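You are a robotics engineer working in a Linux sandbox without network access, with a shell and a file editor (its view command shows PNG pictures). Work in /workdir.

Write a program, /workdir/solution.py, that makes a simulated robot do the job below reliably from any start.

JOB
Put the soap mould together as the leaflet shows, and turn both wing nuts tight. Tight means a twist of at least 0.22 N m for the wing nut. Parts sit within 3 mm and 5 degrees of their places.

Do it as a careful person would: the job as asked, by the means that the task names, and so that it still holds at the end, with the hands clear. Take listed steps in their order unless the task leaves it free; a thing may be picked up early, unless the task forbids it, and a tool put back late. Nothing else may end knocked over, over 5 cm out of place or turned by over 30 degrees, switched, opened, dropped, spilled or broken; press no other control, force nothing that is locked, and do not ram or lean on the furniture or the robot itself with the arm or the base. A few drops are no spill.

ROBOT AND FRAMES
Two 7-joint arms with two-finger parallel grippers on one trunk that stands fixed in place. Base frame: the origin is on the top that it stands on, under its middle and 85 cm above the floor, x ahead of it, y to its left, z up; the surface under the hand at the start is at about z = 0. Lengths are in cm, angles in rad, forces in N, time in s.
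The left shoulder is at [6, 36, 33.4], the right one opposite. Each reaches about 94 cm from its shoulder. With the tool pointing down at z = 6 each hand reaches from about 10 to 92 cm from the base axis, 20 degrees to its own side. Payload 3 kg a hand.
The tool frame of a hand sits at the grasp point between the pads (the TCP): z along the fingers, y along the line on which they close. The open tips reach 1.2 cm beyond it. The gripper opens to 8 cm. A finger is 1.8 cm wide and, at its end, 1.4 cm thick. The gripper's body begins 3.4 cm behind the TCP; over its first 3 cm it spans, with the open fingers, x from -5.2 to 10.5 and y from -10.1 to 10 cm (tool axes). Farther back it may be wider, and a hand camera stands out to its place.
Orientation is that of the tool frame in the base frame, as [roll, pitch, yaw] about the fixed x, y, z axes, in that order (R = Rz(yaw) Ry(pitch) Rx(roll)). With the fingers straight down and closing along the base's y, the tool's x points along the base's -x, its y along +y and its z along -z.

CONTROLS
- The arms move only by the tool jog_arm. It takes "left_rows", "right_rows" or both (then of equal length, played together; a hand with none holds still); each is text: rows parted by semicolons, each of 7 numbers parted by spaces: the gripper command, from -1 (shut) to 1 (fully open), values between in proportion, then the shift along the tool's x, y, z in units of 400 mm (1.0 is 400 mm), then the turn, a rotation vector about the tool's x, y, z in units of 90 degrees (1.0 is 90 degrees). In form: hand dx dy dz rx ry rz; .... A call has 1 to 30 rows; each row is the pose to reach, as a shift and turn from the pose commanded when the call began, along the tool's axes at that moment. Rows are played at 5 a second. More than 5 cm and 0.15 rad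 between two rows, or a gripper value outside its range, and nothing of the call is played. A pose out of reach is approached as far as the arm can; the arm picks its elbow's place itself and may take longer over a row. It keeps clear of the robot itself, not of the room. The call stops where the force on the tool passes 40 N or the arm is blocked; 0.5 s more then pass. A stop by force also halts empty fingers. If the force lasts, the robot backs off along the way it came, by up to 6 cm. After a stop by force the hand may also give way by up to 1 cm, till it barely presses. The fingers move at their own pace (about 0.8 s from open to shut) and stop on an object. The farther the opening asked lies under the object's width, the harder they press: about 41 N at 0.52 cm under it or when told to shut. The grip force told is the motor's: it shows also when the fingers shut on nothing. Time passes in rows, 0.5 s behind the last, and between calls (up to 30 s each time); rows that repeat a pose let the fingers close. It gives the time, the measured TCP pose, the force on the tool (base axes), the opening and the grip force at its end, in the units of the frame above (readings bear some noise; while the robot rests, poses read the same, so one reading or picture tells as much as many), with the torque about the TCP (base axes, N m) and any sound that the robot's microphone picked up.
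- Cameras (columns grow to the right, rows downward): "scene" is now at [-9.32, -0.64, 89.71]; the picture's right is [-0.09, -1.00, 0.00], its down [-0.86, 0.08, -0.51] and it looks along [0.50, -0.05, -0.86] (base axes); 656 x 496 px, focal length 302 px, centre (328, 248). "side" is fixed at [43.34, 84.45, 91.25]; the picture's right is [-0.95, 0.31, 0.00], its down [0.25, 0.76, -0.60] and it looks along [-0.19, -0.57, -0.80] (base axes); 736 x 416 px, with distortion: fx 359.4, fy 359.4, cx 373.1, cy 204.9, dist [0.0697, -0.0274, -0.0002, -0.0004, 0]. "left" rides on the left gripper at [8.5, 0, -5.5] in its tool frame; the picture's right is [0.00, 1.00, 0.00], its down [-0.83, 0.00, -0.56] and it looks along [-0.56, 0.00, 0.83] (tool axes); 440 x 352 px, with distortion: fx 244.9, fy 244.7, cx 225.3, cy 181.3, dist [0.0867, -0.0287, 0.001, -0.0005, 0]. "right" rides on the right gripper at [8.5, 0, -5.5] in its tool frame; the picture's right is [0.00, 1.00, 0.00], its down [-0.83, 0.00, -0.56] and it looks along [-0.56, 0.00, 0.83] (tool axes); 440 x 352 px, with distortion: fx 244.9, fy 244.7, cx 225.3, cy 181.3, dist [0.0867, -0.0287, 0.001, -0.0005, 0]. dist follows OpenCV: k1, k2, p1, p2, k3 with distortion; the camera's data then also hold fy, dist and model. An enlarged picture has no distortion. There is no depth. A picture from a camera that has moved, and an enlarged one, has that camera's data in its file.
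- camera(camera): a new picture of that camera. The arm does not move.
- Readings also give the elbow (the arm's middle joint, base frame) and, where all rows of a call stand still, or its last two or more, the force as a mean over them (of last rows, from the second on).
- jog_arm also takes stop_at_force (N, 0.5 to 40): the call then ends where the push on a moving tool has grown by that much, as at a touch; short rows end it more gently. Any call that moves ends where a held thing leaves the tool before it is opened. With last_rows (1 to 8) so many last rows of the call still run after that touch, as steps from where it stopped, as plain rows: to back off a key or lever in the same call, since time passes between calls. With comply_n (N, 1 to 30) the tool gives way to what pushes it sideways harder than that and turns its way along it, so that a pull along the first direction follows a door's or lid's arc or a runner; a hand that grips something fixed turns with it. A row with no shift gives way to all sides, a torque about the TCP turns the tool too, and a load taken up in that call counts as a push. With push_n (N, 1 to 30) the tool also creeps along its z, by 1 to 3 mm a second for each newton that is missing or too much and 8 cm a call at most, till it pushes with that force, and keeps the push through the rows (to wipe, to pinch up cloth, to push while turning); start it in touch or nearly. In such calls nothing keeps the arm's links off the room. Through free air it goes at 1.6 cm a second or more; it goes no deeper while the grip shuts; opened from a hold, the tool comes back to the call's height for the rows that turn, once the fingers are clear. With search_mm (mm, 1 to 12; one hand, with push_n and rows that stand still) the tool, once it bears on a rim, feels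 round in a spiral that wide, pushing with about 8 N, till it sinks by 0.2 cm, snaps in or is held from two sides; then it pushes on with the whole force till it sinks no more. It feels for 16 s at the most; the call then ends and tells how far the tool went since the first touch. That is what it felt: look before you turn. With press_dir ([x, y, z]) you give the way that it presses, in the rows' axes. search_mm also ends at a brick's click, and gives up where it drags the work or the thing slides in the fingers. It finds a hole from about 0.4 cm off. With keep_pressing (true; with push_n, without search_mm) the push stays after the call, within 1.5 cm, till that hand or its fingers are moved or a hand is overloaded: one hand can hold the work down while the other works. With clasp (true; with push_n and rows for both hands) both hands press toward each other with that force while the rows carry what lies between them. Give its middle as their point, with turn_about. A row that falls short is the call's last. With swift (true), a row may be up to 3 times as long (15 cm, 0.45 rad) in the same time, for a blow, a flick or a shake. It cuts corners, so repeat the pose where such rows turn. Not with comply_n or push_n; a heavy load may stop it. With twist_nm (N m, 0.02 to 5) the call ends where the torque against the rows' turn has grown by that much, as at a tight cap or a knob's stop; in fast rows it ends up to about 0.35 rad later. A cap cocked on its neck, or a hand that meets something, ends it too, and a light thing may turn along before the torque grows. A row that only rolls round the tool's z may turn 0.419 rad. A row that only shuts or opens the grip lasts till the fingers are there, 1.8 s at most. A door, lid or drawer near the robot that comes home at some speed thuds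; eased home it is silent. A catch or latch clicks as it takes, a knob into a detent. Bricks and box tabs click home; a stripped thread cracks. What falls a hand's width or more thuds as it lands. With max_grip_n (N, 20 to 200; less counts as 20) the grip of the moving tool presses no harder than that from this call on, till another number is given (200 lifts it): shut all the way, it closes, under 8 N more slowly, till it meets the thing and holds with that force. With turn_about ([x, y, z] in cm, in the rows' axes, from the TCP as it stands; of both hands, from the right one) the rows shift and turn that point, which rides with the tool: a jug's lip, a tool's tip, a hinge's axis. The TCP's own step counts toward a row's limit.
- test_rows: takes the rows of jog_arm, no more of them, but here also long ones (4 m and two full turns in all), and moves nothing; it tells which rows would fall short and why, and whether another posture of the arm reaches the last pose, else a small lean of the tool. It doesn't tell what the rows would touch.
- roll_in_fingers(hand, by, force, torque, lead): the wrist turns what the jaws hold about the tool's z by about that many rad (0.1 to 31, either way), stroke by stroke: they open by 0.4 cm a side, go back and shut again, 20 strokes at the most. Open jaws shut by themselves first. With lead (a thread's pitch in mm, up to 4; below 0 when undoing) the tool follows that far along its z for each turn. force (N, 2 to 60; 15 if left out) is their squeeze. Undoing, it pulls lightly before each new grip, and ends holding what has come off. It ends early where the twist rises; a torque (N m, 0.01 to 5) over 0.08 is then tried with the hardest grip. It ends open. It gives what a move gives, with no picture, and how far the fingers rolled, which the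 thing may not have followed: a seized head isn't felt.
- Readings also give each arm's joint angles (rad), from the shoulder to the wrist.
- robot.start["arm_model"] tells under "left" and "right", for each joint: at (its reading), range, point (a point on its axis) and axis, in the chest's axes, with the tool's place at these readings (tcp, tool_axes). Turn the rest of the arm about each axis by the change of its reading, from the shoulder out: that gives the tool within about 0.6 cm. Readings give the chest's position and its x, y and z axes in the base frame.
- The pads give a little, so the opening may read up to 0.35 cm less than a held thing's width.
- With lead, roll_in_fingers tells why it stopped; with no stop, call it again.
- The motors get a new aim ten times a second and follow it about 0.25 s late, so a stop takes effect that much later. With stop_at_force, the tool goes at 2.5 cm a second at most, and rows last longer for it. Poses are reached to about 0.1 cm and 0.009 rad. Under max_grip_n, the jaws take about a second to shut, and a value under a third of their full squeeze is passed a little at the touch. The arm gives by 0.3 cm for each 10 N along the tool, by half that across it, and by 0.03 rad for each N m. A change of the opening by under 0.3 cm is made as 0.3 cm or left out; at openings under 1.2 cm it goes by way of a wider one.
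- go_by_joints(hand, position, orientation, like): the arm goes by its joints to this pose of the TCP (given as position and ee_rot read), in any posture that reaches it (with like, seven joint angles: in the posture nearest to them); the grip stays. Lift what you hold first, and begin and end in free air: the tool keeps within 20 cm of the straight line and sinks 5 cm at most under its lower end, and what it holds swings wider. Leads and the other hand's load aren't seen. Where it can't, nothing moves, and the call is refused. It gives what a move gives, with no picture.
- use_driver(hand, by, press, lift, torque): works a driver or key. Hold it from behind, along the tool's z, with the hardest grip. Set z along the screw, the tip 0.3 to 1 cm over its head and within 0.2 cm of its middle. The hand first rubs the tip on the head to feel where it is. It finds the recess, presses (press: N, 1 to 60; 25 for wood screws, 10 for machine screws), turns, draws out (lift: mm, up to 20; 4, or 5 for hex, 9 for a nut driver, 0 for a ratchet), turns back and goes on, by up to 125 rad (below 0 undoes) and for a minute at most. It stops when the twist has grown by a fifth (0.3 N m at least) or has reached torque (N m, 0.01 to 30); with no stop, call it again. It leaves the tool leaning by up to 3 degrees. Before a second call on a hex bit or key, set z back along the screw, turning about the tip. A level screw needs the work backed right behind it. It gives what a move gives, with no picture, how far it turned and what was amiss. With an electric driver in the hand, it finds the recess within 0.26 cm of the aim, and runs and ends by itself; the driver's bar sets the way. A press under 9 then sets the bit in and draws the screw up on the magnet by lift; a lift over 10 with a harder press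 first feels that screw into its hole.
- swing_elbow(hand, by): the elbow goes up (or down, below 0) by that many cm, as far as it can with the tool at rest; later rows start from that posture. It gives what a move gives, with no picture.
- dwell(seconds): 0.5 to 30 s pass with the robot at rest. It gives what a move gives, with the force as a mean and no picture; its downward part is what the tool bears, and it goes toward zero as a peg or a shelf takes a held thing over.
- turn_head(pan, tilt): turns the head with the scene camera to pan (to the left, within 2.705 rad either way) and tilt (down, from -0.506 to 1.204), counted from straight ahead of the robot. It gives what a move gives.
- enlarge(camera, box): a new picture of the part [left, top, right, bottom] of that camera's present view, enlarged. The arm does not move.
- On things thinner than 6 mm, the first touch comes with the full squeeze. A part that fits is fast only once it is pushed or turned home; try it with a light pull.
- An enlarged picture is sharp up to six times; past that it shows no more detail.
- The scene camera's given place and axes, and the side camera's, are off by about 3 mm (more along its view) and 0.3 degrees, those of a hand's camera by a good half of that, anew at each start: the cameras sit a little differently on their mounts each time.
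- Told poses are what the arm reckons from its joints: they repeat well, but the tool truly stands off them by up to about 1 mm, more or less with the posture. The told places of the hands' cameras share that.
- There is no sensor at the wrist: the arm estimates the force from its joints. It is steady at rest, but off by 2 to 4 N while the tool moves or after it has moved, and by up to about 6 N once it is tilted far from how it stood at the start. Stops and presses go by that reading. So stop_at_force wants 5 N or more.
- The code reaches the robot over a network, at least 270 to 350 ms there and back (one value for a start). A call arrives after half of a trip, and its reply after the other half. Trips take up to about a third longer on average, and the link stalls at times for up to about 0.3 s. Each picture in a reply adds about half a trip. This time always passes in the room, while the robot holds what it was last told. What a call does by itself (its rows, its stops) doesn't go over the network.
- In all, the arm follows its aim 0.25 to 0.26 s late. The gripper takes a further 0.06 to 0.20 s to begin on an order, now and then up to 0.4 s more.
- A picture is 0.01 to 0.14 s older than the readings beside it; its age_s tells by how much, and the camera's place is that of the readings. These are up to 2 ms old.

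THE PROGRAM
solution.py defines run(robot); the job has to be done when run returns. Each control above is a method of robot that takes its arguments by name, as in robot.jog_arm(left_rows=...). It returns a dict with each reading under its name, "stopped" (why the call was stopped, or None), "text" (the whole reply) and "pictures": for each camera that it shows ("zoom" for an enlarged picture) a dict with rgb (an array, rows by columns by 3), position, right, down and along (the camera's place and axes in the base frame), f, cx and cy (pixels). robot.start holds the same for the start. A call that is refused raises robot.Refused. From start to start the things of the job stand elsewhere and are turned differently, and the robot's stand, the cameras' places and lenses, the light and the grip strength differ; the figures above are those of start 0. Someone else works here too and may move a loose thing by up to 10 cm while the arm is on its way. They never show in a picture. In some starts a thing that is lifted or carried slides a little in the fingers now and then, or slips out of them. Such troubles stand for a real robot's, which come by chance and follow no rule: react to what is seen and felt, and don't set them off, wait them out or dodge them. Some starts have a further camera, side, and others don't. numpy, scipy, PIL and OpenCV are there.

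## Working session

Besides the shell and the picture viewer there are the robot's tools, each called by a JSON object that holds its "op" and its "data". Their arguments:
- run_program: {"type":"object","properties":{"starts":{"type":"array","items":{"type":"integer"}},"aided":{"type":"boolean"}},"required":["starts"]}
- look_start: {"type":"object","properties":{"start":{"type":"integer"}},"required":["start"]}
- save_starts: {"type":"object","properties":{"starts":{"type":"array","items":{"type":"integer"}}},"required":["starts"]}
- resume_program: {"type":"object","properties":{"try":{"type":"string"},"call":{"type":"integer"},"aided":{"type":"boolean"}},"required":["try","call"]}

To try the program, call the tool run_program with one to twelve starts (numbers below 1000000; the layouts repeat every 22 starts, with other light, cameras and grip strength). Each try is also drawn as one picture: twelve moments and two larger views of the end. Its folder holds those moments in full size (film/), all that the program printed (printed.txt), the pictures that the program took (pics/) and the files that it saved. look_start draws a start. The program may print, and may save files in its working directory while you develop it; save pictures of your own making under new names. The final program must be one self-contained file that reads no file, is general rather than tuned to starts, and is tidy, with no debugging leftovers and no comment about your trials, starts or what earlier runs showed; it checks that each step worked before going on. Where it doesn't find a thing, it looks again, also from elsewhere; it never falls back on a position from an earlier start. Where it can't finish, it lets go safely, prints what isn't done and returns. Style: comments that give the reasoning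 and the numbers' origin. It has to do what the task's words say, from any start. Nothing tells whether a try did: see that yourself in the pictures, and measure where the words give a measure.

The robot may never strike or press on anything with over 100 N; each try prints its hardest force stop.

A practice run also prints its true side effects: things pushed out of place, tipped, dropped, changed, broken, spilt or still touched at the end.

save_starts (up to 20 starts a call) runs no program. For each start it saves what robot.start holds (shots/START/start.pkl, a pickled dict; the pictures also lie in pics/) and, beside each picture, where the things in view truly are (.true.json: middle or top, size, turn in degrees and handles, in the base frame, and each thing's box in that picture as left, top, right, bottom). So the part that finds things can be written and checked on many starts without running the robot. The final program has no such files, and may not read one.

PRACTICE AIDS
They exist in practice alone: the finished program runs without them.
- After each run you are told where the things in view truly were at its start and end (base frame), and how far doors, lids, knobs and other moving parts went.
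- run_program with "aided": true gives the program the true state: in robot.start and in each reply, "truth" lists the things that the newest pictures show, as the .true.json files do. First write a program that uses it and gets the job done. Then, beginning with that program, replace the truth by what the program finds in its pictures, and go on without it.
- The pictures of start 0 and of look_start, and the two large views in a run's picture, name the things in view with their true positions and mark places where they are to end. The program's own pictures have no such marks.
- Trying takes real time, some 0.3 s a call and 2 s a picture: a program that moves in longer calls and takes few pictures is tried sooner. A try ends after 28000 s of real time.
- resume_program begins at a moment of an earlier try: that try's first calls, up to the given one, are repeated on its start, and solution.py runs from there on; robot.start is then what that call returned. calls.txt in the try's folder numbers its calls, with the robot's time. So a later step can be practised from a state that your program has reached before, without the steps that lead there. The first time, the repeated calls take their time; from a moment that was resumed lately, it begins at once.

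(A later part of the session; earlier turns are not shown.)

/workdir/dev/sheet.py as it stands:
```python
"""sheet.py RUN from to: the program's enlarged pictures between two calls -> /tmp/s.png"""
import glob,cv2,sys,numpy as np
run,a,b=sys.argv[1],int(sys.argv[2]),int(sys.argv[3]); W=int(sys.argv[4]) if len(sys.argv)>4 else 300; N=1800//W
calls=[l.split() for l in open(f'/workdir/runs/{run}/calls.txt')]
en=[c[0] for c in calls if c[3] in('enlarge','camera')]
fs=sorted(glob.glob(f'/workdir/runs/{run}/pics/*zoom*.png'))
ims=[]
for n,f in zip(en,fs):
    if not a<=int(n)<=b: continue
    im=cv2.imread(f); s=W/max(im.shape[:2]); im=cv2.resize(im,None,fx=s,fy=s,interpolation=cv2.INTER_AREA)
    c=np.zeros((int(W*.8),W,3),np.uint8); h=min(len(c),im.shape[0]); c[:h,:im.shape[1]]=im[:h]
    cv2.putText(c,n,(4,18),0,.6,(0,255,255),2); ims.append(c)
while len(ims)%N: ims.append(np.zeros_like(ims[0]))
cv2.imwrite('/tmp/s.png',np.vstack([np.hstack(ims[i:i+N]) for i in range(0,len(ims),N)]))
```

{"op": "run_program", "data": {"starts": [253,254,255,256,257,258,259,260]}}

```text
start 253: the program ran to its end; ended at 1105 s after 573 calls; force stops 0; side effects: none; picture: runs/071_start253/film.png
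truly, at the start (base frame, cm): mould side middle [33.3, 28.8, 3.7], turned 0.0 degrees; mould side middle [33.3, 21.0, 3.7], turned 0.0 degrees; long divider middle [33.3, 24.9, 3.7], turned 0.0 degrees; mould end middle [35.3, -13.7, 3.4], turned 0.0 degrees; mould end middle [35.3, -17.0, 3.4], turned 0.0 degrees; cross divider middle [35.3, -19.9, 3.4], turned 0.0 degrees; cross divider middle [35.3, -22.6, 3.4], turned 0.0 degrees; cross divider middle [35.3, -25.3, 3.4], turned 0.0 degrees; clamp block middle [23.1, 13.1, 3.6], turned -90.0 degrees; clamp block middle [23.1, 5.1, 3.6], turned -90.0 degrees; wing nut middle [23.5, -11.1, 1.7], turned -111.0 degrees; wing nut middle [21.9, -17.3, 1.7], turned 77.0 degrees; stain spray trigger middle [50.3, 20.3, 18.3], turned to -0.0 degrees (shut 0.0, open 18.0); sprayer pump handle middle [63.0, 7.0, 24.1], slid to 0.0 (shut 0.0, open 9.0); shutter crank middle [70.1, -23.0, 38.4], turned to 0.0 degrees (shut 0.0, open 360.0); stain spray middle [53.5, 20.8, 11.8], turned -170.0 degrees
truly, at the end (base frame, cm): mould side middle [30.8, 3.3, 4.6], turned 90.0 degrees; mould side middle [42.4, 3.2, 4.6], turned -90.0 degrees; long divider middle [36.6, 3.2, 4.6], turned -90.0 degrees; mould end middle [36.7, 12.1, 4.9], turned 180.0 degrees; mould end middle [36.5, -5.6, 4.9], turned 0.0 degrees; cross divider middle [36.6, 3.2, 4.9], turned 0.0 degrees; cross divider middle [36.6, 7.5, 4.9], turned 0.0 degrees; cross divider middle [36.6, -1.0, 4.9], turned 180.0 degrees; clamp block middle [36.8, 13.9, 5.4], turned 90.0 degrees; clamp block middle [36.6, -7.6, 5.4], turned -90.0 degrees; wing nut middle [36.6, -8.1, 9.1], turned -2.0 degrees; wing nut middle [36.7, 14.7, 9.1], turned -173.0 degrees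; water pitcher middle [28.6, 79.0, 8.5], turned -125.0 degrees; detergent pump middle [64.1, 78.0, 22.9], slid to -0.0 (shut 0.0, open 1.3); softener pump middle [64.0, 64.0, 22.9], slid to -0.0 (shut 0.0, open 1.3); hand-crank washer lid middle [52.8, 105.0, 24.0], turned to -0.0 degrees (shut 0.0, open 100.0)
truly, parts that move: stain spray trigger turns from 0 (shut) to 18 (open) degrees: -0 at the start, -0 to -0 on the way, -0 at the end; sprayer pump handle slides from 0 (shut) to 90 (open) mm: 0 at the start, 0 to 0 on the way, 0 at the end; shutter crank turns from 0 (shut) to 360 (open) degrees: 0 at the start, 0 to 0 on the way, 0 at the end; sprayer trigger button slides from 0 (shut) to 4 (open) mm: -0 at the start, -0 to -0 on the way, -0 at the end; soap flaker crank turns from 0 (shut) to 360 (open) degrees: 0 at the start, 0 to 0 on the way, 0 at the end; grater drum turns from 0 (shut) to 360 (open) degrees: 0 at the start, 0 to 0 on the way, 0 at the end; softener pump slides from 0 (shut) to 13 (open) mm: -0 at the start, -0 to -0 on the way, -0 at the end; detergent pump slides from 0 (shut) to 13 (open) mm: -0 at the start, -0 to -0 on the way, -0 at the end
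Setback: the side is not in the fingers
Setback: the wing nut is not in the fingers
Setback: the left arm was stopped on its way: stopped (left hand): the held thing left the tool; the commanded pose is now the measured one
The mould is together and both wing nuts are tight.

start 254: the program ran to its end; ended at 1150 s after 587 calls; force stops 0; side effects: none; picture: runs/071_start254/film.png
truly, at the start (base frame, cm): mould side middle [28.3, 23.8, 3.7], turned 0.0 degrees; mould side middle [28.3, 16.0, 3.7], turned 0.0 degrees; long divider middle [28.3, 19.9, 3.7], turned 0.0 degrees; mould end middle [19.5, -24.5, 3.1], turned 87.0 degrees; mould end middle [30.3, -22.0, 3.4], turned 0.0 degrees; cross divider middle [30.3, -24.9, 3.4], turned 0.0 degrees; cross divider middle [30.3, -27.6, 3.4], turned 0.0 degrees; cross divider middle [30.3, -30.3, 3.4], turned 0.0 degrees; clamp block middle [18.1, 8.1, 3.6], turned -90.0 degrees; clamp block middle [18.1, 0.1, 3.6], turned -90.0 degrees; wing nut middle [20.9, -12.6, 1.7], turned -71.0 degrees; wing nut middle [15.2, -13.4, 1.7], turned 158.0 degrees; sprayer pump handle middle [58.0, 2.0, 24.1], slid to 0.0 (shut 0.0, open 9.0); shutter crank middle [65.1, -28.0, 38.4], turned to 0.0 degrees (shut 0.0, open 360.0); sprayer vent button middle [61.4, 2.0, 19.0], slid to -0.0 (shut 0.0, open 0.4); stain spray trigger middle [45.3, 15.3, 18.3], turned to -0.0 degrees (shut 0.0, open 18.0)
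truly, at the end (base frame, cm): mould side middle [26.0, -1.7, 4.6], turned -90.0 degrees; mould side middle [37.6, -1.9, 4.6], turned -90.0 degrees; long divider middle [31.8, -1.8, 4.6], turned 90.0 degrees; mould end middle [31.8, -10.6, 4.9], turned -1.0 degrees; mould end middle [31.9, 6.9, 4.9], turned 179.0 degrees; cross divider middle [31.8, -1.9, 4.9], turned -1.0 degrees; cross divider middle [31.8, 2.3, 4.9], turned -1.0 degrees; cross divider middle [31.8, -6.0, 4.9], turned 179.0 degrees; clamp block middle [31.9, 8.9, 5.4], turned 90.0 degrees; clamp block middle [31.7, -12.5, 5.4], turned -91.0 degrees; wing nut middle [31.6, -13.2, 9.1], turned 21.0 degrees; wing nut middle [31.8, 9.6, 9.1], turned 132.0 degrees; detergent pump middle [59.0, 73.0, 22.9], slid to -0.0 (shut 0.0, open 1.3); hand-crank washer lid middle [47.8, 100.0, 24.0], turned to -0.0 degrees (shut 0.0, open 100.0); water pitcher middle [23.6, 74.0, 8.5], turned -125.0 degrees; softener pump middle [59.0, 59.0, 22.9], slid to -0.0 (shut 0.0, open 1.3)
truly, parts that move: sprayer pump handle slides from 0 (shut) to 90 (open) mm: 0 at the start, 0 to 0 on the way, 0 at the end; shutter crank turns from 0 (shut) to 360 (open) degrees: 0 at the start, 0 to 0 on the way, 0 at the end; sprayer vent button slides from 0 (shut) to 4 (open) mm: -0 at the start, -0 to -0 on the way, -0 at the end; stain spray trigger turns from 0 (shut) to 18 (open) degrees: -0 at the start, -0 to -0 on the way, -0 at the end; sprayer trigger button slides from 0 (shut) to 4 (open) mm: -0 at the start, -0 to -0 on the way, -0 at the end; grater drum turns from 0 (shut) to 360 (open) degrees: 0 at the start, 0 to 0 on the way, 0 at the end; soap flaker crank turns from 0 (shut) to 360 (open) degrees: 0 at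 the start, 0 to 0 on the way, 0 at the end; flake drawer slides from 0 (shut) to 80 (open) mm: 0 at the start, 0 to 0 on the way, 0 at the end
Setback: the left arm was stopped on its way: stopped (left hand): the held thing left the tool; the commanded pose is now the measured one
The mould is together and both wing nuts are tight.

start 255: the program ran to its end; ended at 1086 s after 555 calls; force stops 0; side effects: none; picture: runs/071_start255/film.png
truly, at the start (base frame, cm): mould side middle [33.3, 18.8, 3.7], turned 0.0 degrees; mould side middle [33.3, 11.0, 3.7], turned 0.0 degrees; long divider middle [33.3, 14.9, 3.7], turned 0.0 degrees; mould end middle [35.3, -23.7, 3.4], turned 0.0 degrees; mould end middle [18.8, -26.8, 3.0], turned -6.0 degrees; cross divider middle [35.3, -29.9, 3.4], turned 0.0 degrees; cross divider middle [35.3, -32.6, 3.4], turned 0.0 degrees; cross divider middle [35.3, -35.3, 3.4], turned 0.0 degrees; clamp block middle [23.1, 3.2, 3.6], turned -90.0 degrees; clamp block middle [23.1, -4.8, 3.6], turned -90.0 degrees; wing nut middle [22.1, -19.9, 1.7], turned -158.0 degrees; wing nut middle [25.0, -33.7, 1.7], turned 96.0 degrees; stain spray trigger middle [50.3, 10.3, 18.3], turned to -0.0 degrees (shut 0.0, open 18.0); sprayer pump handle middle [63.0, -3.0, 24.1], slid to 0.0 (shut 0.0, open 9.0); shutter crank middle [70.1, -33.0, 38.4], turned to 0.0 degrees (shut 0.0, open 360.0); sprayer trigger button middle [63.0, -8.8, 21.0], slid to -0.0 (shut 0.0, open 0.4)
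truly, at the end (base frame, cm): mould side middle [31.0, -6.8, 4.6], turned -90.0 degrees; mould side middle [42.6, -6.8, 4.6], turned -90.0 degrees; long divider middle [36.8, -6.8, 4.6], turned 90.0 degrees; mould end middle [36.8, 2.0, 4.9], turned 0.0 degrees; mould end middle [36.7, -15.6, 4.9], turned 0.0 degrees; cross divider middle [36.8, -6.8, 4.9], turned 0.0 degrees; cross divider middle [36.8, -2.6, 4.9], turned 0.0 degrees; cross divider middle [36.8, -11.0, 4.9], turned 0.0 degrees; clamp block middle [36.7, -17.5, 5.4], turned -90.0 degrees; clamp block middle [36.8, 4.0, 5.4], turned 90.0 degrees; wing nut middle [36.8, 4.7, 9.1], turned -86.0 degrees; wing nut middle [36.7, -18.1, 9.1], turned -56.0 degrees; water pitcher middle [28.6, 69.0, 8.5], turned -125.0 degrees; detergent pump middle [64.0, 68.0, 22.9], slid to -0.0 (shut 0.0, open 1.3); grater drum middle [38.0, -48.0, 13.5], turned to 0.0 degrees (shut 0.0, open 360.0); softener pump middle [64.0, 54.0, 22.9], slid to -0.0 (shut 0.0, open 1.3)
truly, parts that move: stain spray trigger turns from 0 (shut) to 18 (open) degrees: -0 at the start, -0 to -0 on the way, -0 at the end; sprayer pump handle slides from 0 (shut) to 90 (open) mm: 0 at the start, 0 to 0 on the way, 0 at the end; shutter crank turns from 0 (shut) to 360 (open) degrees: 0 at the start, 0 to 0 on the way, 0 at the end; sprayer trigger button slides from 0 (shut) to 4 (open) mm: -0 at the start, -0 to -0 on the way, -0 at the end; charger lid turns from 0 (shut) to 100 (open) degrees: -0 at the start, -0 to -0 on the way, -0 at the end; grater drum turns from 0 (shut) to 360 (open) degrees: 0 at the start, 0 to 0 on the way, 0 at the end; soap flaker crank turns from 0 (shut) to 360 (open) degrees: 0 at the start, 0 to 0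 on the way, 0 at the end; flake drawer slides from 0 (shut) to 80 (open) mm: 0 at the start, 0 to 0 on the way, 0 at the end
The mould is together and both wing nuts are tight.

start 256: the program ran to its end; ended at 967 s after 526 calls; force stops 0; side effects: none; picture: runs/071_start256/film.png
truly, at the start (base frame, cm): mould side middle [33.3, 23.8, 3.7], turned 0.0 degrees; mould side middle [33.3, 16.0, 3.7], turned 0.0 degrees; long divider middle [33.3, 19.9, 3.7], turned 0.0 degrees; mould end middle [35.3, -18.7, 3.4], turned 0.0 degrees; mould end middle [35.3, -22.0, 3.4], turned 0.0 degrees; cross divider middle [35.3, -24.9, 3.4], turned 0.0 degrees; cross divider middle [35.3, -27.6, 3.4], turned 0.0 degrees; cross divider middle [35.3, -30.3, 3.4], turned 0.0 degrees; clamp block middle [23.1, 8.1, 3.6], turned -90.0 degrees; clamp block middle [23.1, 0.1, 3.6], turned -90.0 degrees; wing nut middle [18.7, -18.7, 0.8], turned -68.0 degrees; wing nut middle [24.1, -22.8, 1.7], turned -124.0 degrees; stain spray trigger middle [50.3, 15.3, 18.3], turned to -0.0 degrees (shut 0.0, open 18.0); sprayer pump handle middle [63.0, 2.0, 24.1], slid to 0.0 (shut 0.0, open 9.0); sprayer trigger button middle [63.0, -3.8, 21.0], slid to -0.0 (shut 0.0, open 0.4); stain spray middle [53.5, 15.8, 11.8], turned -170.0 degrees
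truly, at the end (base frame, cm): mould side middle [30.9, -1.8, 4.6], turned 89.0 degrees; mould side middle [42.5, -1.9, 4.6], turned -91.0 degrees; long divider middle [36.7, -1.9, 4.6], turned 89.0 degrees; mould end middle [36.8, 7.0, 4.9], turned 180.0 degrees; mould end middle [36.5, -10.7, 4.9], turned 0.0 degrees; cross divider middle [36.7, -1.9, 4.9], turned 0.0 degrees; cross divider middle [36.8, 2.4, 4.9], turned 0.0 degrees; cross divider middle [36.6, -6.1, 4.9], turned 180.0 degrees; clamp block middle [36.8, 9.0, 5.4], turned 89.0 degrees; clamp block middle [36.6, -12.6, 5.4], turned -91.0 degrees; wing nut middle [36.6, -13.2, 9.1], turned -85.0 degrees; wing nut middle [36.8, 9.6, 9.1], turned 2.0 degrees; water pitcher middle [28.6, 74.0, 8.5], turned -125.0 degrees; hand-crank washer lid middle [52.8, 100.0, 24.0], turned to -0.0 degrees (shut 0.0, open 100.0); detergent pump middle [64.0, 73.0, 22.9], slid to -0.0 (shut 0.0, open 1.3); softener pump middle [64.0, 59.0, 22.9], slid to -0.0 (shut 0.0, open 1.3)
truly, parts that move: stain spray trigger turns from 0 (shut) to 18 (open) degrees: -0 at the start, -0 to -0 on the way, -0 at the end; sprayer pump handle slides from 0 (shut) to 90 (open) mm: 0 at the start, 0 to 0 on the way, 0 at the end; sprayer trigger button slides from 0 (shut) to 4 (open) mm: -0 at the start, -0 to -0 on the way, -0 at the end; grater drum turns from 0 (shut) to 360 (open) degrees: 0 at the start, 0 to 0 on the way, 0 at the end; shutter crank turns from 0 (shut) to 360 (open) degrees: 0 at the start, 0 to 0 on the way, 0 at the end; soap flaker crank turns from 0 (shut) to 360 (open) degrees: 0 at the start, 0 to 0 on the way, 0 at the end; flake drawer slides from 0 (shut) to 80 (open) mm: 0 at the start, 0 to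 0 on the way, 0 at the end; softener pump slides from 0 (shut) to 13 (open) mm: -0 at the start, -0 to -0 on the way, -0 at the end
Setback: the wing nut is not in the fingers
Setback: the left arm was stopped on its way: stopped (left hand): the held thing left the tool; the commanded pose is now the measured one
The mould is together and both wing nuts are tight.

start 257: the program ran to its end; ended at 1027 s after 506 calls; force stops 0; side effects: none; picture: runs/071_start257/film.png
truly, at the start (base frame, cm): mould side middle [28.3, 28.8, 3.7], turned 0.0 degrees; mould side middle [28.3, 21.0, 3.7], turned 0.0 degrees; long divider middle [28.3, 24.9, 3.7], turned 0.0 degrees; mould end middle [30.3, -13.7, 3.4], turned 0.0 degrees; mould end middle [30.3, -17.0, 3.4], turned 0.0 degrees; cross divider middle [30.3, -19.9, 3.4], turned 0.0 degrees; cross divider middle [30.3, -22.6, 3.4], turned 0.0 degrees; cross divider middle [30.3, -25.3, 3.4], turned 0.0 degrees; clamp block middle [18.1, 13.2, 3.6], turned -90.0 degrees; clamp block middle [20.4, -8.9, 3.6], turned 82.0 degrees; wing nut middle [18.3, -24.0, 1.7], turned 43.0 degrees; wing nut middle [14.3, -19.0, 0.8], turned 52.0 degrees; sprayer pump handle middle [58.0, 7.0, 24.1], slid to 0.0 (shut 0.0, open 9.0); stain spray trigger middle [45.3, 20.3, 18.3], turned to -0.0 degrees (shut 0.0, open 18.0); sprayer trigger button middle [58.0, 1.2, 21.0], slid to -0.0 (shut 0.0, open 0.4); shutter crank middle [65.1, -23.0, 38.4], turned to 0.0 degrees (shut 0.0, open 360.0)
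truly, at the end (base frame, cm): mould side middle [25.9, 3.1, 4.6], turned 89.0 degrees; mould side middle [37.5, 3.0, 4.6], turned -91.0 degrees; long divider middle [31.8, 3.1, 4.6], turned 90.0 degrees; mould end middle [31.8, 11.9, 4.9], turned 180.0 degrees; mould end middle [31.6, -5.8, 4.9], turned 0.0 degrees; cross divider middle [31.8, 3.0, 4.9], turned -1.0 degrees; cross divider middle [31.8, 7.3, 4.9], turned 180.0 degrees; cross divider middle [31.7, -1.2, 4.9], turned 180.0 degrees; clamp block middle [31.7, 13.8, 5.4], turned 89.0 degrees; clamp block middle [31.6, -7.7, 5.4], turned -91.0 degrees; wing nut middle [16.9, -29.7, 0.8], turned -1.0 degrees; wing nut middle [31.8, 14.5, 9.1], turned 13.0 degrees; detergent pump middle [59.0, 78.0, 22.9], slid to -0.0 (shut 0.0, open 1.3); softener pump middle [59.0, 64.0, 22.9], slid to -0.0 (shut 0.0, open 1.3); water pitcher middle [23.6, 79.0, 8.5], turned -125.0 degrees; hand-crank washer lid middle [47.8, 105.0, 24.0], turned to -0.0 degrees (shut 0.0, open 100.0)
truly, parts that move: sprayer pump handle slides from 0 (shut) to 90 (open) mm: 0 at the start, 0 to 0 on the way, 0 at the end; stain spray trigger turns from 0 (shut) to 18 (open) degrees: -0 at the start, -0 to -0 on the way, -0 at the end; sprayer trigger button slides from 0 (shut) to 4 (open) mm: -0 at the start, -0 to -0 on the way, -0 at the end; shutter crank turns from 0 (shut) to 360 (open) degrees: 0 at the start, 0 to 0 on the way, 0 at the end; soap flaker crank turns from 0 (shut) to 360 (open) degrees: 0 at the start, 0 to 0 on the way, 0 at the end; grater drum turns from 0 (shut) to 360 (open) degrees: 0 at the start, 0 to 0 on the way, 0 at the end; flake drawer slides from 0 (shut) to 80 (open) mm: 0 at the start, 0 to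 0 on the way, 0 at the end; softener pump slides from 0 (shut) to 13 (open) mm: -0 at the start, -0 to -0 on the way, -0 at the end
Setback: the left arm was stopped on its way: stopped (left hand): the held thing left the tool; the commanded pose is now the measured one
Setback: no hand gets at the wing nut
Setback: no hand gets at the wing nut
Setback: no hand gets at the wing nut
Not done: the wing nut is not in. Steps left: wing nut.

start 258: the program ran to its end; ended at 1139 s after 603 calls; force stops 1, the hardest at 40 N; side effects: none; picture: runs/071_start258/film.png
truly, at the start (base frame, cm): mould side middle [28.3, 28.8, 3.7], turned 0.0 degrees; mould side middle [28.3, 21.0, 3.7], turned 0.0 degrees; long divider middle [28.3, 24.9, 3.7], turned 0.0 degrees; mould end middle [30.3, -13.7, 3.4], turned 0.0 degrees; mould end middle [30.3, -17.0, 3.4], turned 0.0 degrees; cross divider middle [30.3, -19.9, 3.4], turned 0.0 degrees; cross divider middle [30.3, -22.6, 3.4], turned 0.0 degrees; cross divider middle [30.3, -25.3, 3.4], turned 0.0 degrees; clamp block middle [18.1, 13.1, 3.6], turned -90.0 degrees; clamp block middle [18.1, 5.1, 3.6], turned -90.0 degrees; wing nut middle [14.5, -7.6, 1.0], turned 82.0 degrees; wing nut middle [18.9, -27.0, 1.7], turned -15.0 degrees; sprayer pump handle middle [58.0, 7.0, 24.1], slid to 0.0 (shut 0.0, open 9.0); sprayer vent button middle [61.4, 7.0, 19.0], slid to -0.0 (shut 0.0, open 0.4); stain spray trigger middle [45.3, 20.3, 18.3], turned to -0.0 degrees (shut 0.0, open 18.0); sprayer trigger button middle [58.0, 1.2, 21.0], slid to -0.0 (shut 0.0, open 0.4)
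truly, at the end (base frame, cm): mould side middle [26.0, 3.2, 4.6], turned 90.0 degrees; mould side middle [37.6, 3.1, 4.6], turned -90.0 degrees; long divider middle [31.8, 3.2, 4.6], turned 90.0 degrees; mould end middle [31.8, 12.0, 4.9], turned 180.0 degrees; mould end middle [31.7, -5.6, 4.9], turned 0.0 degrees; cross divider middle [31.8, 3.2, 4.9], turned 0.0 degrees; cross divider middle [31.9, 7.3, 4.9], turned -180.0 degrees; cross divider middle [31.8, -1.1, 4.9], turned 179.0 degrees; clamp block middle [31.8, 13.9, 5.4], turned 89.0 degrees; clamp block middle [31.8, -7.6, 5.4], turned -90.0 degrees; wing nut middle [31.8, 14.5, 9.1], turned -146.0 degrees; wing nut middle [31.7, -8.3, 9.1], turned -109.0 degrees; detergent pump middle [59.1, 78.0, 22.9], slid to -0.0 (shut 0.0, open 1.3); softener pump middle [59.0, 64.0, 22.9], slid to -0.0 (shut 0.0, open 1.3); water pitcher middle [23.6, 79.0, 8.5], turned -125.0 degrees; hand-crank washer lid middle [47.8, 105.0, 24.0], turned to -0.0 degrees (shut 0.0, open 100.0)
truly, parts that move: sprayer pump handle slides from 0 (shut) to 90 (open) mm: 0 at the start, 0 to 0 on the way, 0 at the end; sprayer vent button slides from 0 (shut) to 4 (open) mm: -0 at the start, -0 to -0 on the way, -0 at the end; stain spray trigger turns from 0 (shut) to 18 (open) degrees: -0 at the start, -0 to -0 on the way, -0 at the end; sprayer trigger button slides from 0 (shut) to 4 (open) mm: -0 at the start, -0 to -0 on the way, -0 at the end; soap flaker crank turns from 0 (shut) to 360 (open) degrees: 0 at the start, 0 to 0 on the way, 0 at the end; grater drum turns from 0 (shut) to 360 (open) degrees: 0 at the start, 0 to 0 on the way, 0 at the end; flake drawer slides from 0 (shut) to 80 (open) mm: 0 at the start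, 0 to 0 on the way, 0 at the end; softener pump slides from 0 (shut) to 13 (open) mm: -0 at the start, -0 to -0 on the way, -0 at the end
Setback: the right arm has no clear way
The mould is together and both wing nuts are tight.

start 259: the program ran to its end; ended at 1334 s after 657 calls; force stops 0; side effects: none; picture: runs/071_start259/film.png
truly, at the start (base frame, cm): mould side middle [33.3, 23.8, 3.7], turned 0.0 degrees; mould side middle [33.3, 16.0, 3.7], turned 0.0 degrees; long divider middle [33.3, 19.9, 3.7], turned 0.0 degrees; mould end middle [35.3, -18.7, 3.4], turned 0.0 degrees; mould end middle [35.3, -22.0, 3.4], turned 0.0 degrees; cross divider middle [35.3, -24.9, 3.4], turned 0.0 degrees; cross divider middle [35.3, -27.6, 3.4], turned 0.0 degrees; cross divider middle [35.3, -30.3, 3.4], turned 0.0 degrees; clamp block middle [23.1, 8.1, 3.6], turned -90.0 degrees; clamp block middle [23.1, 0.1, 3.6], turned -90.0 degrees; wing nut middle [19.1, -7.7, 0.8], turned 5.0 degrees; wing nut middle [19.2, -21.5, 1.0], turned -93.0 degrees; stain spray trigger middle [50.3, 15.3, 18.3], turned to -0.0 degrees (shut 0.0, open 18.0); sprayer pump handle middle [63.0, 2.0, 24.1], slid to 0.0 (shut 0.0, open 9.0); sprayer trigger button middle [63.0, -3.8, 21.0], slid to -0.0 (shut 0.0, open 0.4); grater drum middle [38.0, -43.0, 13.5], turned to 0.0 degrees (shut 0.0, open 360.0)
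truly, at the end (base frame, cm): mould side middle [30.9, -1.7, 4.6], turned 89.0 degrees; mould side middle [42.4, -1.8, 4.6], turned -91.0 degrees; long divider middle [36.6, -1.8, 4.6], turned 89.0 degrees; mould end middle [36.5, -10.5, 4.9], turned 0.0 degrees; mould end middle [36.7, 7.1, 4.9], turned -1.0 degrees; cross divider middle [36.6, -1.8, 4.9], turned -1.0 degrees; cross divider middle [36.7, 2.5, 4.9], turned -1.0 degrees; cross divider middle [36.6, -6.0, 4.9], turned -1.0 degrees; clamp block middle [36.8, 9.0, 5.4], turned 89.0 degrees; clamp block middle [36.5, -12.5, 5.4], turned -90.0 degrees; wing nut middle [36.8, 9.6, 9.1], turned 94.0 degrees; wing nut middle [36.6, -13.2, 9.1], turned 147.0 degrees; water pitcher middle [28.6, 74.0, 8.5], turned -125.0 degrees; hand-crank washer lid middle [52.8, 100.0, 24.0], turned to -0.0 degrees (shut 0.0, open 100.0); detergent pump middle [64.0, 73.0, 22.9], slid to -0.0 (shut 0.0, open 1.3); softener pump middle [64.0, 59.0, 22.9], slid to -0.0 (shut 0.0, open 1.3)
truly, parts that move: stain spray trigger turns from 0 (shut) to 18 (open) degrees: -0 at the start, -0 to -0 on the way, -0 at the end; sprayer pump handle slides from 0 (shut) to 90 (open) mm: 0 at the start, 0 to 0 on the way, 0 at the end; sprayer trigger button slides from 0 (shut) to 4 (open) mm: -0 at the start, -0 to -0 on the way, -0 at the end; grater drum turns from 0 (shut) to 360 (open) degrees: 0 at the start, 0 to 0 on the way, 0 at the end; shutter crank turns from 0 (shut) to 360 (open) degrees: 0 at the start, 0 to 0 on the way, 0 at the end; soap flaker crank turns from 0 (shut) to 360 (open) degrees: 0 at the start, 0 to 0 on the way, 0 at the end; softener pump slides from 0 (shut) to 13 (open) mm: -0 at the start, -0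 to -0 on the way, -0 at the end; hand-crank washer lid turns from 0 (shut) to 100 (open) degrees: -0 at the start, -0 to -0 on the way, -0 at the end
Setback: the left arm was stopped on its way: stopped (left hand): the held thing left the tool; the commanded pose is now the measured one
Setback: the left arm was stopped on its way: stopped (left hand): the held thing left the tool; the commanded pose is now the measured one
Setback: the end did not come along with the fingers
Setback: the cross divider is not in the fingers
The mould is together and both wing nuts are tight.

start 260: the program ran to its end; ended at 884 s after 485 calls; force stops 0; side effects: none; picture: runs/071_start260/film.png
truly, at the start (base frame, cm): mould side middle [33.3, 28.8, 3.7], turned 0.0 degrees; mould side middle [33.3, 21.0, 3.7], turned 0.0 degrees; long divider middle [33.3, 24.9, 3.7], turned 0.0 degrees; mould end middle [35.3, -13.7, 3.4], turned 0.0 degrees; mould end middle [17.2, -19.5, 0.6], turned -87.0 degrees; cross divider middle [35.3, -19.9, 3.4], turned 0.0 degrees; cross divider middle [35.3, -22.6, 3.4], turned 0.0 degrees; cross divider middle [35.3, -25.3, 3.4], turned 0.0 degrees; clamp block middle [23.1, 13.1, 3.6], turned -90.0 degrees; clamp block middle [24.8, -19.1, 3.6], turned -101.0 degrees; wing nut middle [23.1, -3.0, 2.0], turned -90.0 degrees; wing nut middle [23.1, -10.2, 2.0], turned -90.0 degrees; sprayer pump handle middle [63.0, 7.0, 24.1], slid to 0.0 (shut 0.0, open 9.0); shutter crank middle [70.1, -23.0, 38.4], turned to 0.0 degrees (shut 0.0, open 360.0); stain spray trigger middle [50.3, 20.3, 18.3], turned to -0.0 degrees (shut 0.0, open 18.0); battery charger plug middle [75.7, -19.0, 14.0], turned -90.0 degrees
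truly, at the end (base frame, cm): mould side middle [30.9, 3.2, 4.6], turned 90.0 degrees; mould side middle [42.5, 3.2, 4.6], turned -90.0 degrees; long divider middle [36.7, 3.2, 4.6], turned 90.0 degrees; mould end middle [36.8, 12.0, 4.9], turned 0.0 degrees; mould end middle [36.7, -5.6, 4.9], turned 0.0 degrees; cross divider middle [36.7, 3.2, 4.9], turned 0.0 degrees; cross divider middle [36.8, 7.4, 4.9], turned 0.0 degrees; cross divider middle [36.7, -1.0, 4.9], turned 179.0 degrees; clamp block middle [36.7, 13.9, 5.4], turned 90.0 degrees; clamp block middle [36.7, -7.5, 5.4], turned -90.0 degrees; wing nut middle [36.6, -8.2, 9.1], turned -115.0 degrees; wing nut middle [36.6, 14.6, 9.1], turned -108.0 degrees; water pitcher middle [28.6, 79.0, 8.5], turned -125.0 degrees; softener pump middle [64.0, 64.0, 22.9], slid to -0.0 (shut 0.0, open 1.3); soap mould leaflet middle [47.4, 52.8, 13.3], turned -90.0 degrees; scrubbing brush middle [27.0, 62.0, 1.9], turned -70.0 degrees
truly, parts that move: sprayer pump handle slides from 0 (shut) to 90 (open) mm: 0 at the start, 0 to 0 on the way, 0 at the end; shutter crank turns from 0 (shut) to 360 (open) degrees: 0 at the start, 0 to 0 on the way, 0 at the end; stain spray trigger turns from 0 (shut) to 18 (open) degrees: -0 at the start, -0 to -0 on the way, -0 at the end; sprayer trigger button slides from 0 (shut) to 4 (open) mm: -0 at the start, -0 to -0 on the way, -0 at the end; soap flaker crank turns from 0 (shut) to 360 (open) degrees: 0 at the start, 0 to 0 on the way, 0 at the end; flake drawer slides from 0 (shut) to 80 (open) mm: 0 at the start, 0 to 0 on the way, 0 at the end; softener pump slides from 0 (shut) to 13 (open) mm: -0 at the start, -0 to -0 on the way, -0 at the end
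The mould is together and both wing nuts are tight.
```

```bash
cd /workdir; python dev/sheet.py 071_start257 290 510 225; cp /tmp/s.png /tmp/s1.png; grep -n -i "stop\|refus" runs/071_start258/calls.txt | cut -c1-220 | head -20; tail -3 runs/071_start258/calls.txt
```

```text
595 1133.1 s enlarge
596 1136.7 s go_by_joints
597 1139.1 s go_by_joints
```

View /tmp/s1.png

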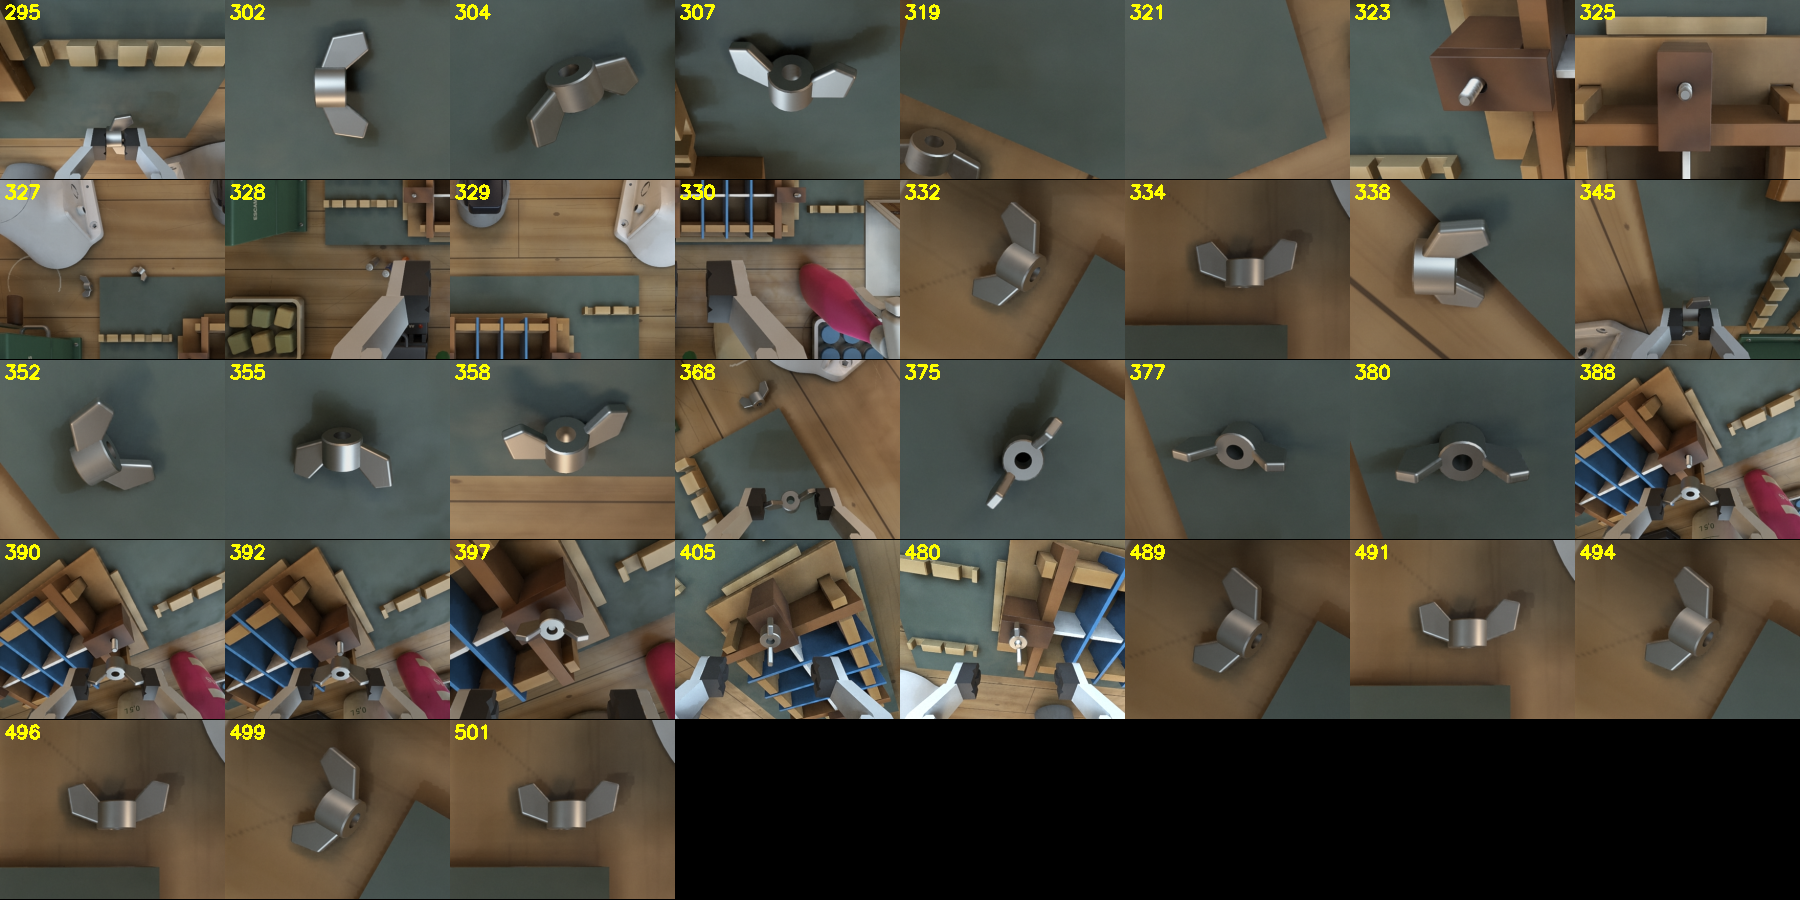

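```bash
cd /workdir && cat dev/src/50_arm.py
```

```text
# ----------------------------------------------------------------------------
# Moving an arm
# ----------------------------------------------------------------------------

# The first joint stays turned a little inward, so that the shoulder's bulges point away from the bench.
PARKED = np.array([0.3, -0.65, -1.0, 2.1, -0.55, 1.4, -0.8])
# Moves by the joints are fast, and a touch on the way could pass 100 N. The arm's model is good
# to 0.6 cm and the joints lag unevenly by about as much, so such a move keeps this far off all things.
MARGIN = 1.5
# How much it tells against a pose that a part got away there, which may be chance, or that the arm was held up.
GOT_AWAY, HELD_UP = 1, 4


class Setback(Exception):
    """A step did not work out; the job goes on from a fresh look."""


class Stuck(Setback):
    """No way on is known, and only a better look could bring one up."""


class Arm:
    """One arm, its gripper and its camera."""

    def __init__(self, robot, side, readings, bench):
        self.robot, self.side, self.readings, self.bench = robot, side, readings, bench
        self.chain = Chain(robot.start, side)
        self.other = None
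        # The pose it is making for, and those at which something went wrong, with how much that tells against them.
        self.errand, self.mishaps = None, []
        # Rows count from the commanded pose, which no reading gives.
        self.aim = self.pose
        self.opening = float(np.clip(self.width, 0, 8))
        # The part in the fingers, how it was taken, and its pose in the tool's frame.
        self.held, self.grasp, self.hold = None, None, None
        # How the camera truly sits against where it is said to be, and how it sees the base's wood.
        self.mount, self.wood = np.eye(4), None
        x, y, _ = self.chain.shoulder
        # Its foot and column, with the 1.5 to 2 cm that the robot keeps clear of itself.
        self.column = np.array([box((x - 17, x), (y - 10, y + 10), (0, 10)),
                                *post(x, y, 9.8, 10.5), *post(x, y, 8.3, 42)])
        bench.stand = np.concatenate([bench.stand, self.column])
        self.parked = np.concatenate([self.chain.limbs(PARKED, 1.5)[0], self.chain.forward(PARKED)[0] @ hand_boxes(8)])

    def read(self, name):
        return np.array(self.readings[f"{self.side}_{name}"], float)

    @property
    def pose(self):
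        return pose(self.read("position"), Rotation.from_euler("xyz", self.read("ee_rot")).as_matrix())

    @property
    def joints(self):
        return self.read("joint angles")

    @property
    def roll(self):
        """How far the last joint has turned the hand about its fingers, from the middle of its range."""
        return (self.joints[6] - self.chain.mid[6]) * np.sign(self.chain.axes[6] @ self.chain.tool[:3, 2])

    @property
    def width(self):
        return float(self.read("gripper_width"))

    # Room

    def boxes(self):
        """The hand and what it holds, in the tool's frame."""
        hand = hand_boxes(self.width)
        return np.concatenate([hand, self.hold @ self.held.shape.boxes]) if self.held else hand

    def obstacles(self):
        """What the hand has to keep off. The other arm counts as it stands now."""
        other = self.other
        return np.concatenate([self.bench.boxes((self.held, other.held)),
                               other.chain.limbs(other.joints, 1.5)[0], other.pose @ other.boxes()])

    def forearm_gaps(self, joints):
        """The gaps between the forearm and each of the bench's things and of the other arm's column."""
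        fixed = self.bench.boxes((self.held, self.other.held))
        not_own = ~(fixed[:, None] == self.column).all((2, 3)).any(1)
        return clearance(self.chain.limbs(joints)[:, 4:], fixed[not_own], MARGIN + 1, singly=True)

    def above(self, tool, least):
        """A pose at least so far above this one, and little more, at which the hand is in free air."""
        poses = np.array([lifted(tool, height) for height in least + np.arange(12)])
        gaps = clearance(poses[:, None] @ self.boxes(), self.obstacles(), MARGIN, singly=True)
        # A tall thing stays as near at every height; that is no reason to stay near the low ones, too.
        return poses[((gaps - gaps.max(0)).min(1) - 0.08 * np.arange(12)).argmax()]

    def posture(self, target, near=None, below=None):
        """The best joint angles for a pose and what they cost, or (None, inf).

        With `below`, the arm has to get from there to that second pose as well.
        """
        joints = self.chain.postures(target)
        if not len(joints):
            return None, np.inf

        def strain(joints):
            room = self.forearm_gaps(joints).min(1)
            return np.where(room > 0.2, self.chain.strain(joints) + 0.5 * np.maximum(0, 2 - room), np.inf)

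        cost = strain(joints)
        if below is not None:
            lower, arrived = self.chain.solve(below, joints, hold_third=True)
            arrived &= (self.chain.room(lower) > 0.12) & (np.abs(lower - joints).max(1) < 1)
            cost = np.where(arrived, np.maximum(cost, strain(lower)), np.inf)
        if near is not None:
            cost += 0.1 * np.abs(joints - near).sum(1)
        return (joints[cost.argmin()], cost.min()) if cost.min() < np.inf else (None, np.inf)

    def approach(self, goal, near=None):
        """The same for coming down to a pose past the other arm.

        Where that went wrong before, it costs more; where the arm was held up twice, it is ruled out.
        """
        room = clearance(np.array([lifted(goal, height) @ HAND for height in (0, 4, 8)]), self.other.parked).min()
        doubt = sum(weight for failed, weight in self.mishaps if np.less(gap(failed, goal), (4, 0.4)).all())
        if room < 0.5 or doubt >= 2 * HELD_UP:
            return None, np.inf
        joints, cost = self.posture(lifted(goal, 7), near, goal)
        return joints, cost + max(0, 2 - room) + doubt

    # Straight moves

    def play(self, poses, **options):
        """One call of jog_arm through these tool poses; returns why it stopped, if it did."""
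        steps = [step_of(inv(self.aim) @ row) / np.repeat([40, np.pi / 2], 3) for row in poses]
        rows = "; ".join(" ".join(f"{n:.5f}" for n in (self.opening / 4 - 1, *step)) for step in steps)
        reply = self.robot.jog_arm(**{f"{self.side}_rows": rows}, **options)
        self.readings.update(reply)
        distance, angle = gap(poses[-1], self.pose)
        if reply["stopped"] or "push_n" in options or distance > 0.6 or angle > 0.1:
            way = poses[-1][:3, 3] - self.aim[:3, 3]
            if "row's line" in str(reply["stopped"]) and np.linalg.norm(way) > 0.05:
                share = (self.pose[:3, 3] - self.aim[:3, 3]) @ way / (way @ way)
                self.aim = between(self.aim, poses[-1], share)
            else:
                self.aim = self.pose
            if not reply["stopped"] and "push_n" not in options:
                return "the arm fell short"
        else:
            self.aim = poses[-1]
        return reply["stopped"]

    def line(self, target, stride=3.0, **options):
        """Straight to a pose. A row may be 5 cm and 0.15 rad long."""
        start = self.aim
        distance, angle = gap(start, target)
        count = int(max(1, np.ceil(distance / stride), np.ceil(angle / 0.12)))
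        poses = [between(start, target, (k + 1) / count) for k in range(count)] + [target]
        for first in range(0, len(poses), 30):
            stopped = self.play(poses[first:first + 30], **options)
            if stopped:
                return stopped
        return None

    def grip(self, opening):
        self.opening = float(np.clip(opening, 0, 8))
        self.play([self.aim] * 2)

    # Moves by the joints

    def route(self, target, joints, refused=(), wary=False):
        """Stops on a clear way to a posture, or None. Between stops the joints turn evenly.

        `refused` lists the legs, as pairs of postures, that the robot would not go.
        A wary way keeps what the hand holds from over the PITS.
        """
        boxes, obstacles = self.boxes(), self.obstacles()
        Stop = collections.namedtuple("Stop", "tool joints")

        def gaps(path):
            tools = self.chain.forward(path)[0][:, None]
            found = [clearance(tools @ boxes, obstacles, MARGIN + 1, singly=True), self.forearm_gaps(path)]
            if wary:
                found.append(clearance(tools @ box(*[(0, 0.1)] * 3), self.bench.frame @ PITS, MARGIN + 1, singly=True))
            return np.concatenate(found, 1)

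        def sweep(tools, others):
            """About how far the hand's rim, 10 cm out, goes from each of some poses to the others."""
            return np.linalg.norm((tools - others) * (7, 7, 7, 1), axis=(-2, -1))

        ends = np.array([self.joints, joints])
        end_tools, end_gaps, verdicts = self.chain.forward(ends)[0], gaps(ends), {}

        def keeps_off(path):
            """Only a thing that is within the margin at an end may be so on the way, and only near that end."""
            away = sweep(self.chain.forward(path)[0][:, None], end_tools)
            return (gaps(path) > np.minimum(MARGIN, (end_gaps - 0.3 + 0.1 * away[..., None]).min(1))).all()

        def clear(a, b):
            key = np.r_[a.joints, b.joints].tobytes()
            if key not in verdicts:
                path = np.linspace(a.joints, b.joints, 13)
                tools = self.chain.forward(path)[0]
                places, steps = tools[:, :3, 3], 12 * sweep(tools[1:], tools[:-1]).max() / MARGIN
                turned = np.linalg.norm(np.diff(tools[:, :3, :3], axis=0), axis=(1, 2)).sum() / np.sqrt(2)
                # The robot itself refuses a way that sinks by 5 cm or strays by 20, or turns a load the long way round.
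                verdicts[key] = (
                    min(places[0, 2], places[-1, 2]) - places[:, 2].min() < 4
                    and (turned < 200 * DEG or not self.held)
                    and np.linalg.norm(places - np.linspace(places[0], places[-1], 13), axis=1).max() < 18
                    and all(np.abs(np.subtract(leg, (a.joints, b.joints))).max() > 0.15 for leg in refused)
                    and keeps_off(path) and (steps < 12 or keeps_off(np.linspace(a.joints, b.joints, int(steps) + 2))))
            return verdicts[key]

        def stop_at(position, like):
            """The tool turned as it is in a posture, but at another place."""
            moved = pose(position, self.chain.forward(like)[0][0, :3, :3])
            (found,), (arrived,) = self.chain.solve(moved, like)
            good = arrived and np.abs(found - like).max() < 1.2 and self.chain.room(found) > 0.1
            return [Stop(moved, found)] if good else []

        def way_on(way, move, like):
            return [way + [stop] for stop in stop_at(way[-1].tool[:3, 3] + move, like) if clear(way[-1], stop)]

        def plain_ways(end):
            """Ways out of an end that don't turn the hand: upward, or toward the open middle."""
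            inward = OPEN_AIR - end.tool[:3, 3]
            moves = [4 * Z, 10 * Z, 22 * Z, 0.4 * inward, inward] + [10 * unit(inward * mask) for mask in (X, Y, X + Y)]
            return [way for move in moves if np.linalg.norm(move) > 3 for way in way_on([end], move, end.joints)]

        def random_ways(ways, far_end):
            """Out of a tight corner: a step any way from any stop, turning a little toward the far end."""
            return [new for way in chance.choices(ways, k=16) for new in way_on(
                way, 0.2 * (OPEN_AIR - way[-1].tool[:3, 3]) + [chance.gauss(0, 5) for _ in range(3)],
                way[-1].joints + chance.random() ** 2 * (far_end.joints - way[-1].joints) / 2)]

        def length(way):
            return sum(6 + gap(a.tool, b.tool)[0] for a, b in zip(way, way[1:]))

        start, goal, chance = Stop(self.pose, self.joints), Stop(target, joints), random.Random(len(refused))
        exits, entries, tried = [[start]], [[goal]], set()
        for attempt in range(3 if wary else 12):
            # Joints swing the hand in an arc; more legs hold it nearer to the straight line.
            links = sorted((a + b + 8 * legs, k, m, legs) for (k, a), (m, b), legs in itertools.product(
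                enumerate(map(length, exits)), enumerate(map(length, entries)), (1, 2, 3) if attempt else (1,))
                if (k, m, legs) not in tried)
            for _, k, m, legs in links[:250] if attempt < 2 else chance.sample(links, min(len(links), 60)):
                tried.add((k, m, legs))
                first, last = exits[k][-1], entries[m][-1]
                middle = [stop for share in np.arange(1, legs) / legs for stop in stop_at(
                    (first.tool + share * (last.tool - first.tool))[:3, 3],
                    first.joints + share * (last.joints - first.joints))]
                if all(clear(a, b) for a, b in zip([first] + middle, middle + [last])):
                    return exits[k][1:] + middle + entries[m][::-1]
            exits += random_ways(exits, goal) if attempt else plain_ways(start)
            entries += random_ways(entries, start) if attempt else plain_ways(goal)
        return None

    def travel(self, target, joints=None):
        """Through free air to a pose."""
        if joints is None:
            joints = self.posture(target, self.joints)[0]
        refused, small_load = [], self.held and not self.held.is_board
        while joints is not None and len(refused) < 6:
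            stops = small_load and self.route(target, joints, refused, wary=True) or self.route(target, joints, refused)
            if not stops:
                break
            for stop, like in stops:
                try:
                    reply = self.robot.go_by_joints(
                        hand=self.side, position=stop[:3, 3].tolist(), like=like.tolist(),
                        orientation=Rotation.from_matrix(stop[:3, :3]).as_euler("xyz").tolist())
                except self.robot.Refused:
                    refused.append((self.joints, like))
                    break
                self.readings.update(reply)
                self.aim = stop
                if reply["stopped"] or gap(stop, self.pose)[0] > 1:
                    self.aim = self.pose
                    raise Setback(f"the {self.side} arm was stopped on its way: {reply['stopped']}")
            else:
                return
        raise Setback(f"the {self.side} arm has no clear way")

    def hover(self, goal, height):
        """Through free air to some height over a pose, in a posture that can go down to it."""
        target, self.errand = self.above(goal, height), goal
        joints, _ = self.posture(target, self.joints, goal)
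        if joints is None:
            raise Setback(f"the {self.side} arm does not reach there")
        self.travel(target, joints)

    def park(self):
        """Out to its own side, high over the table and out of the other arm's way."""
        if np.abs(self.joints - PARKED).max() > 0.1:
            self.travel(self.chain.forward(PARKED)[0][0], PARKED)
```

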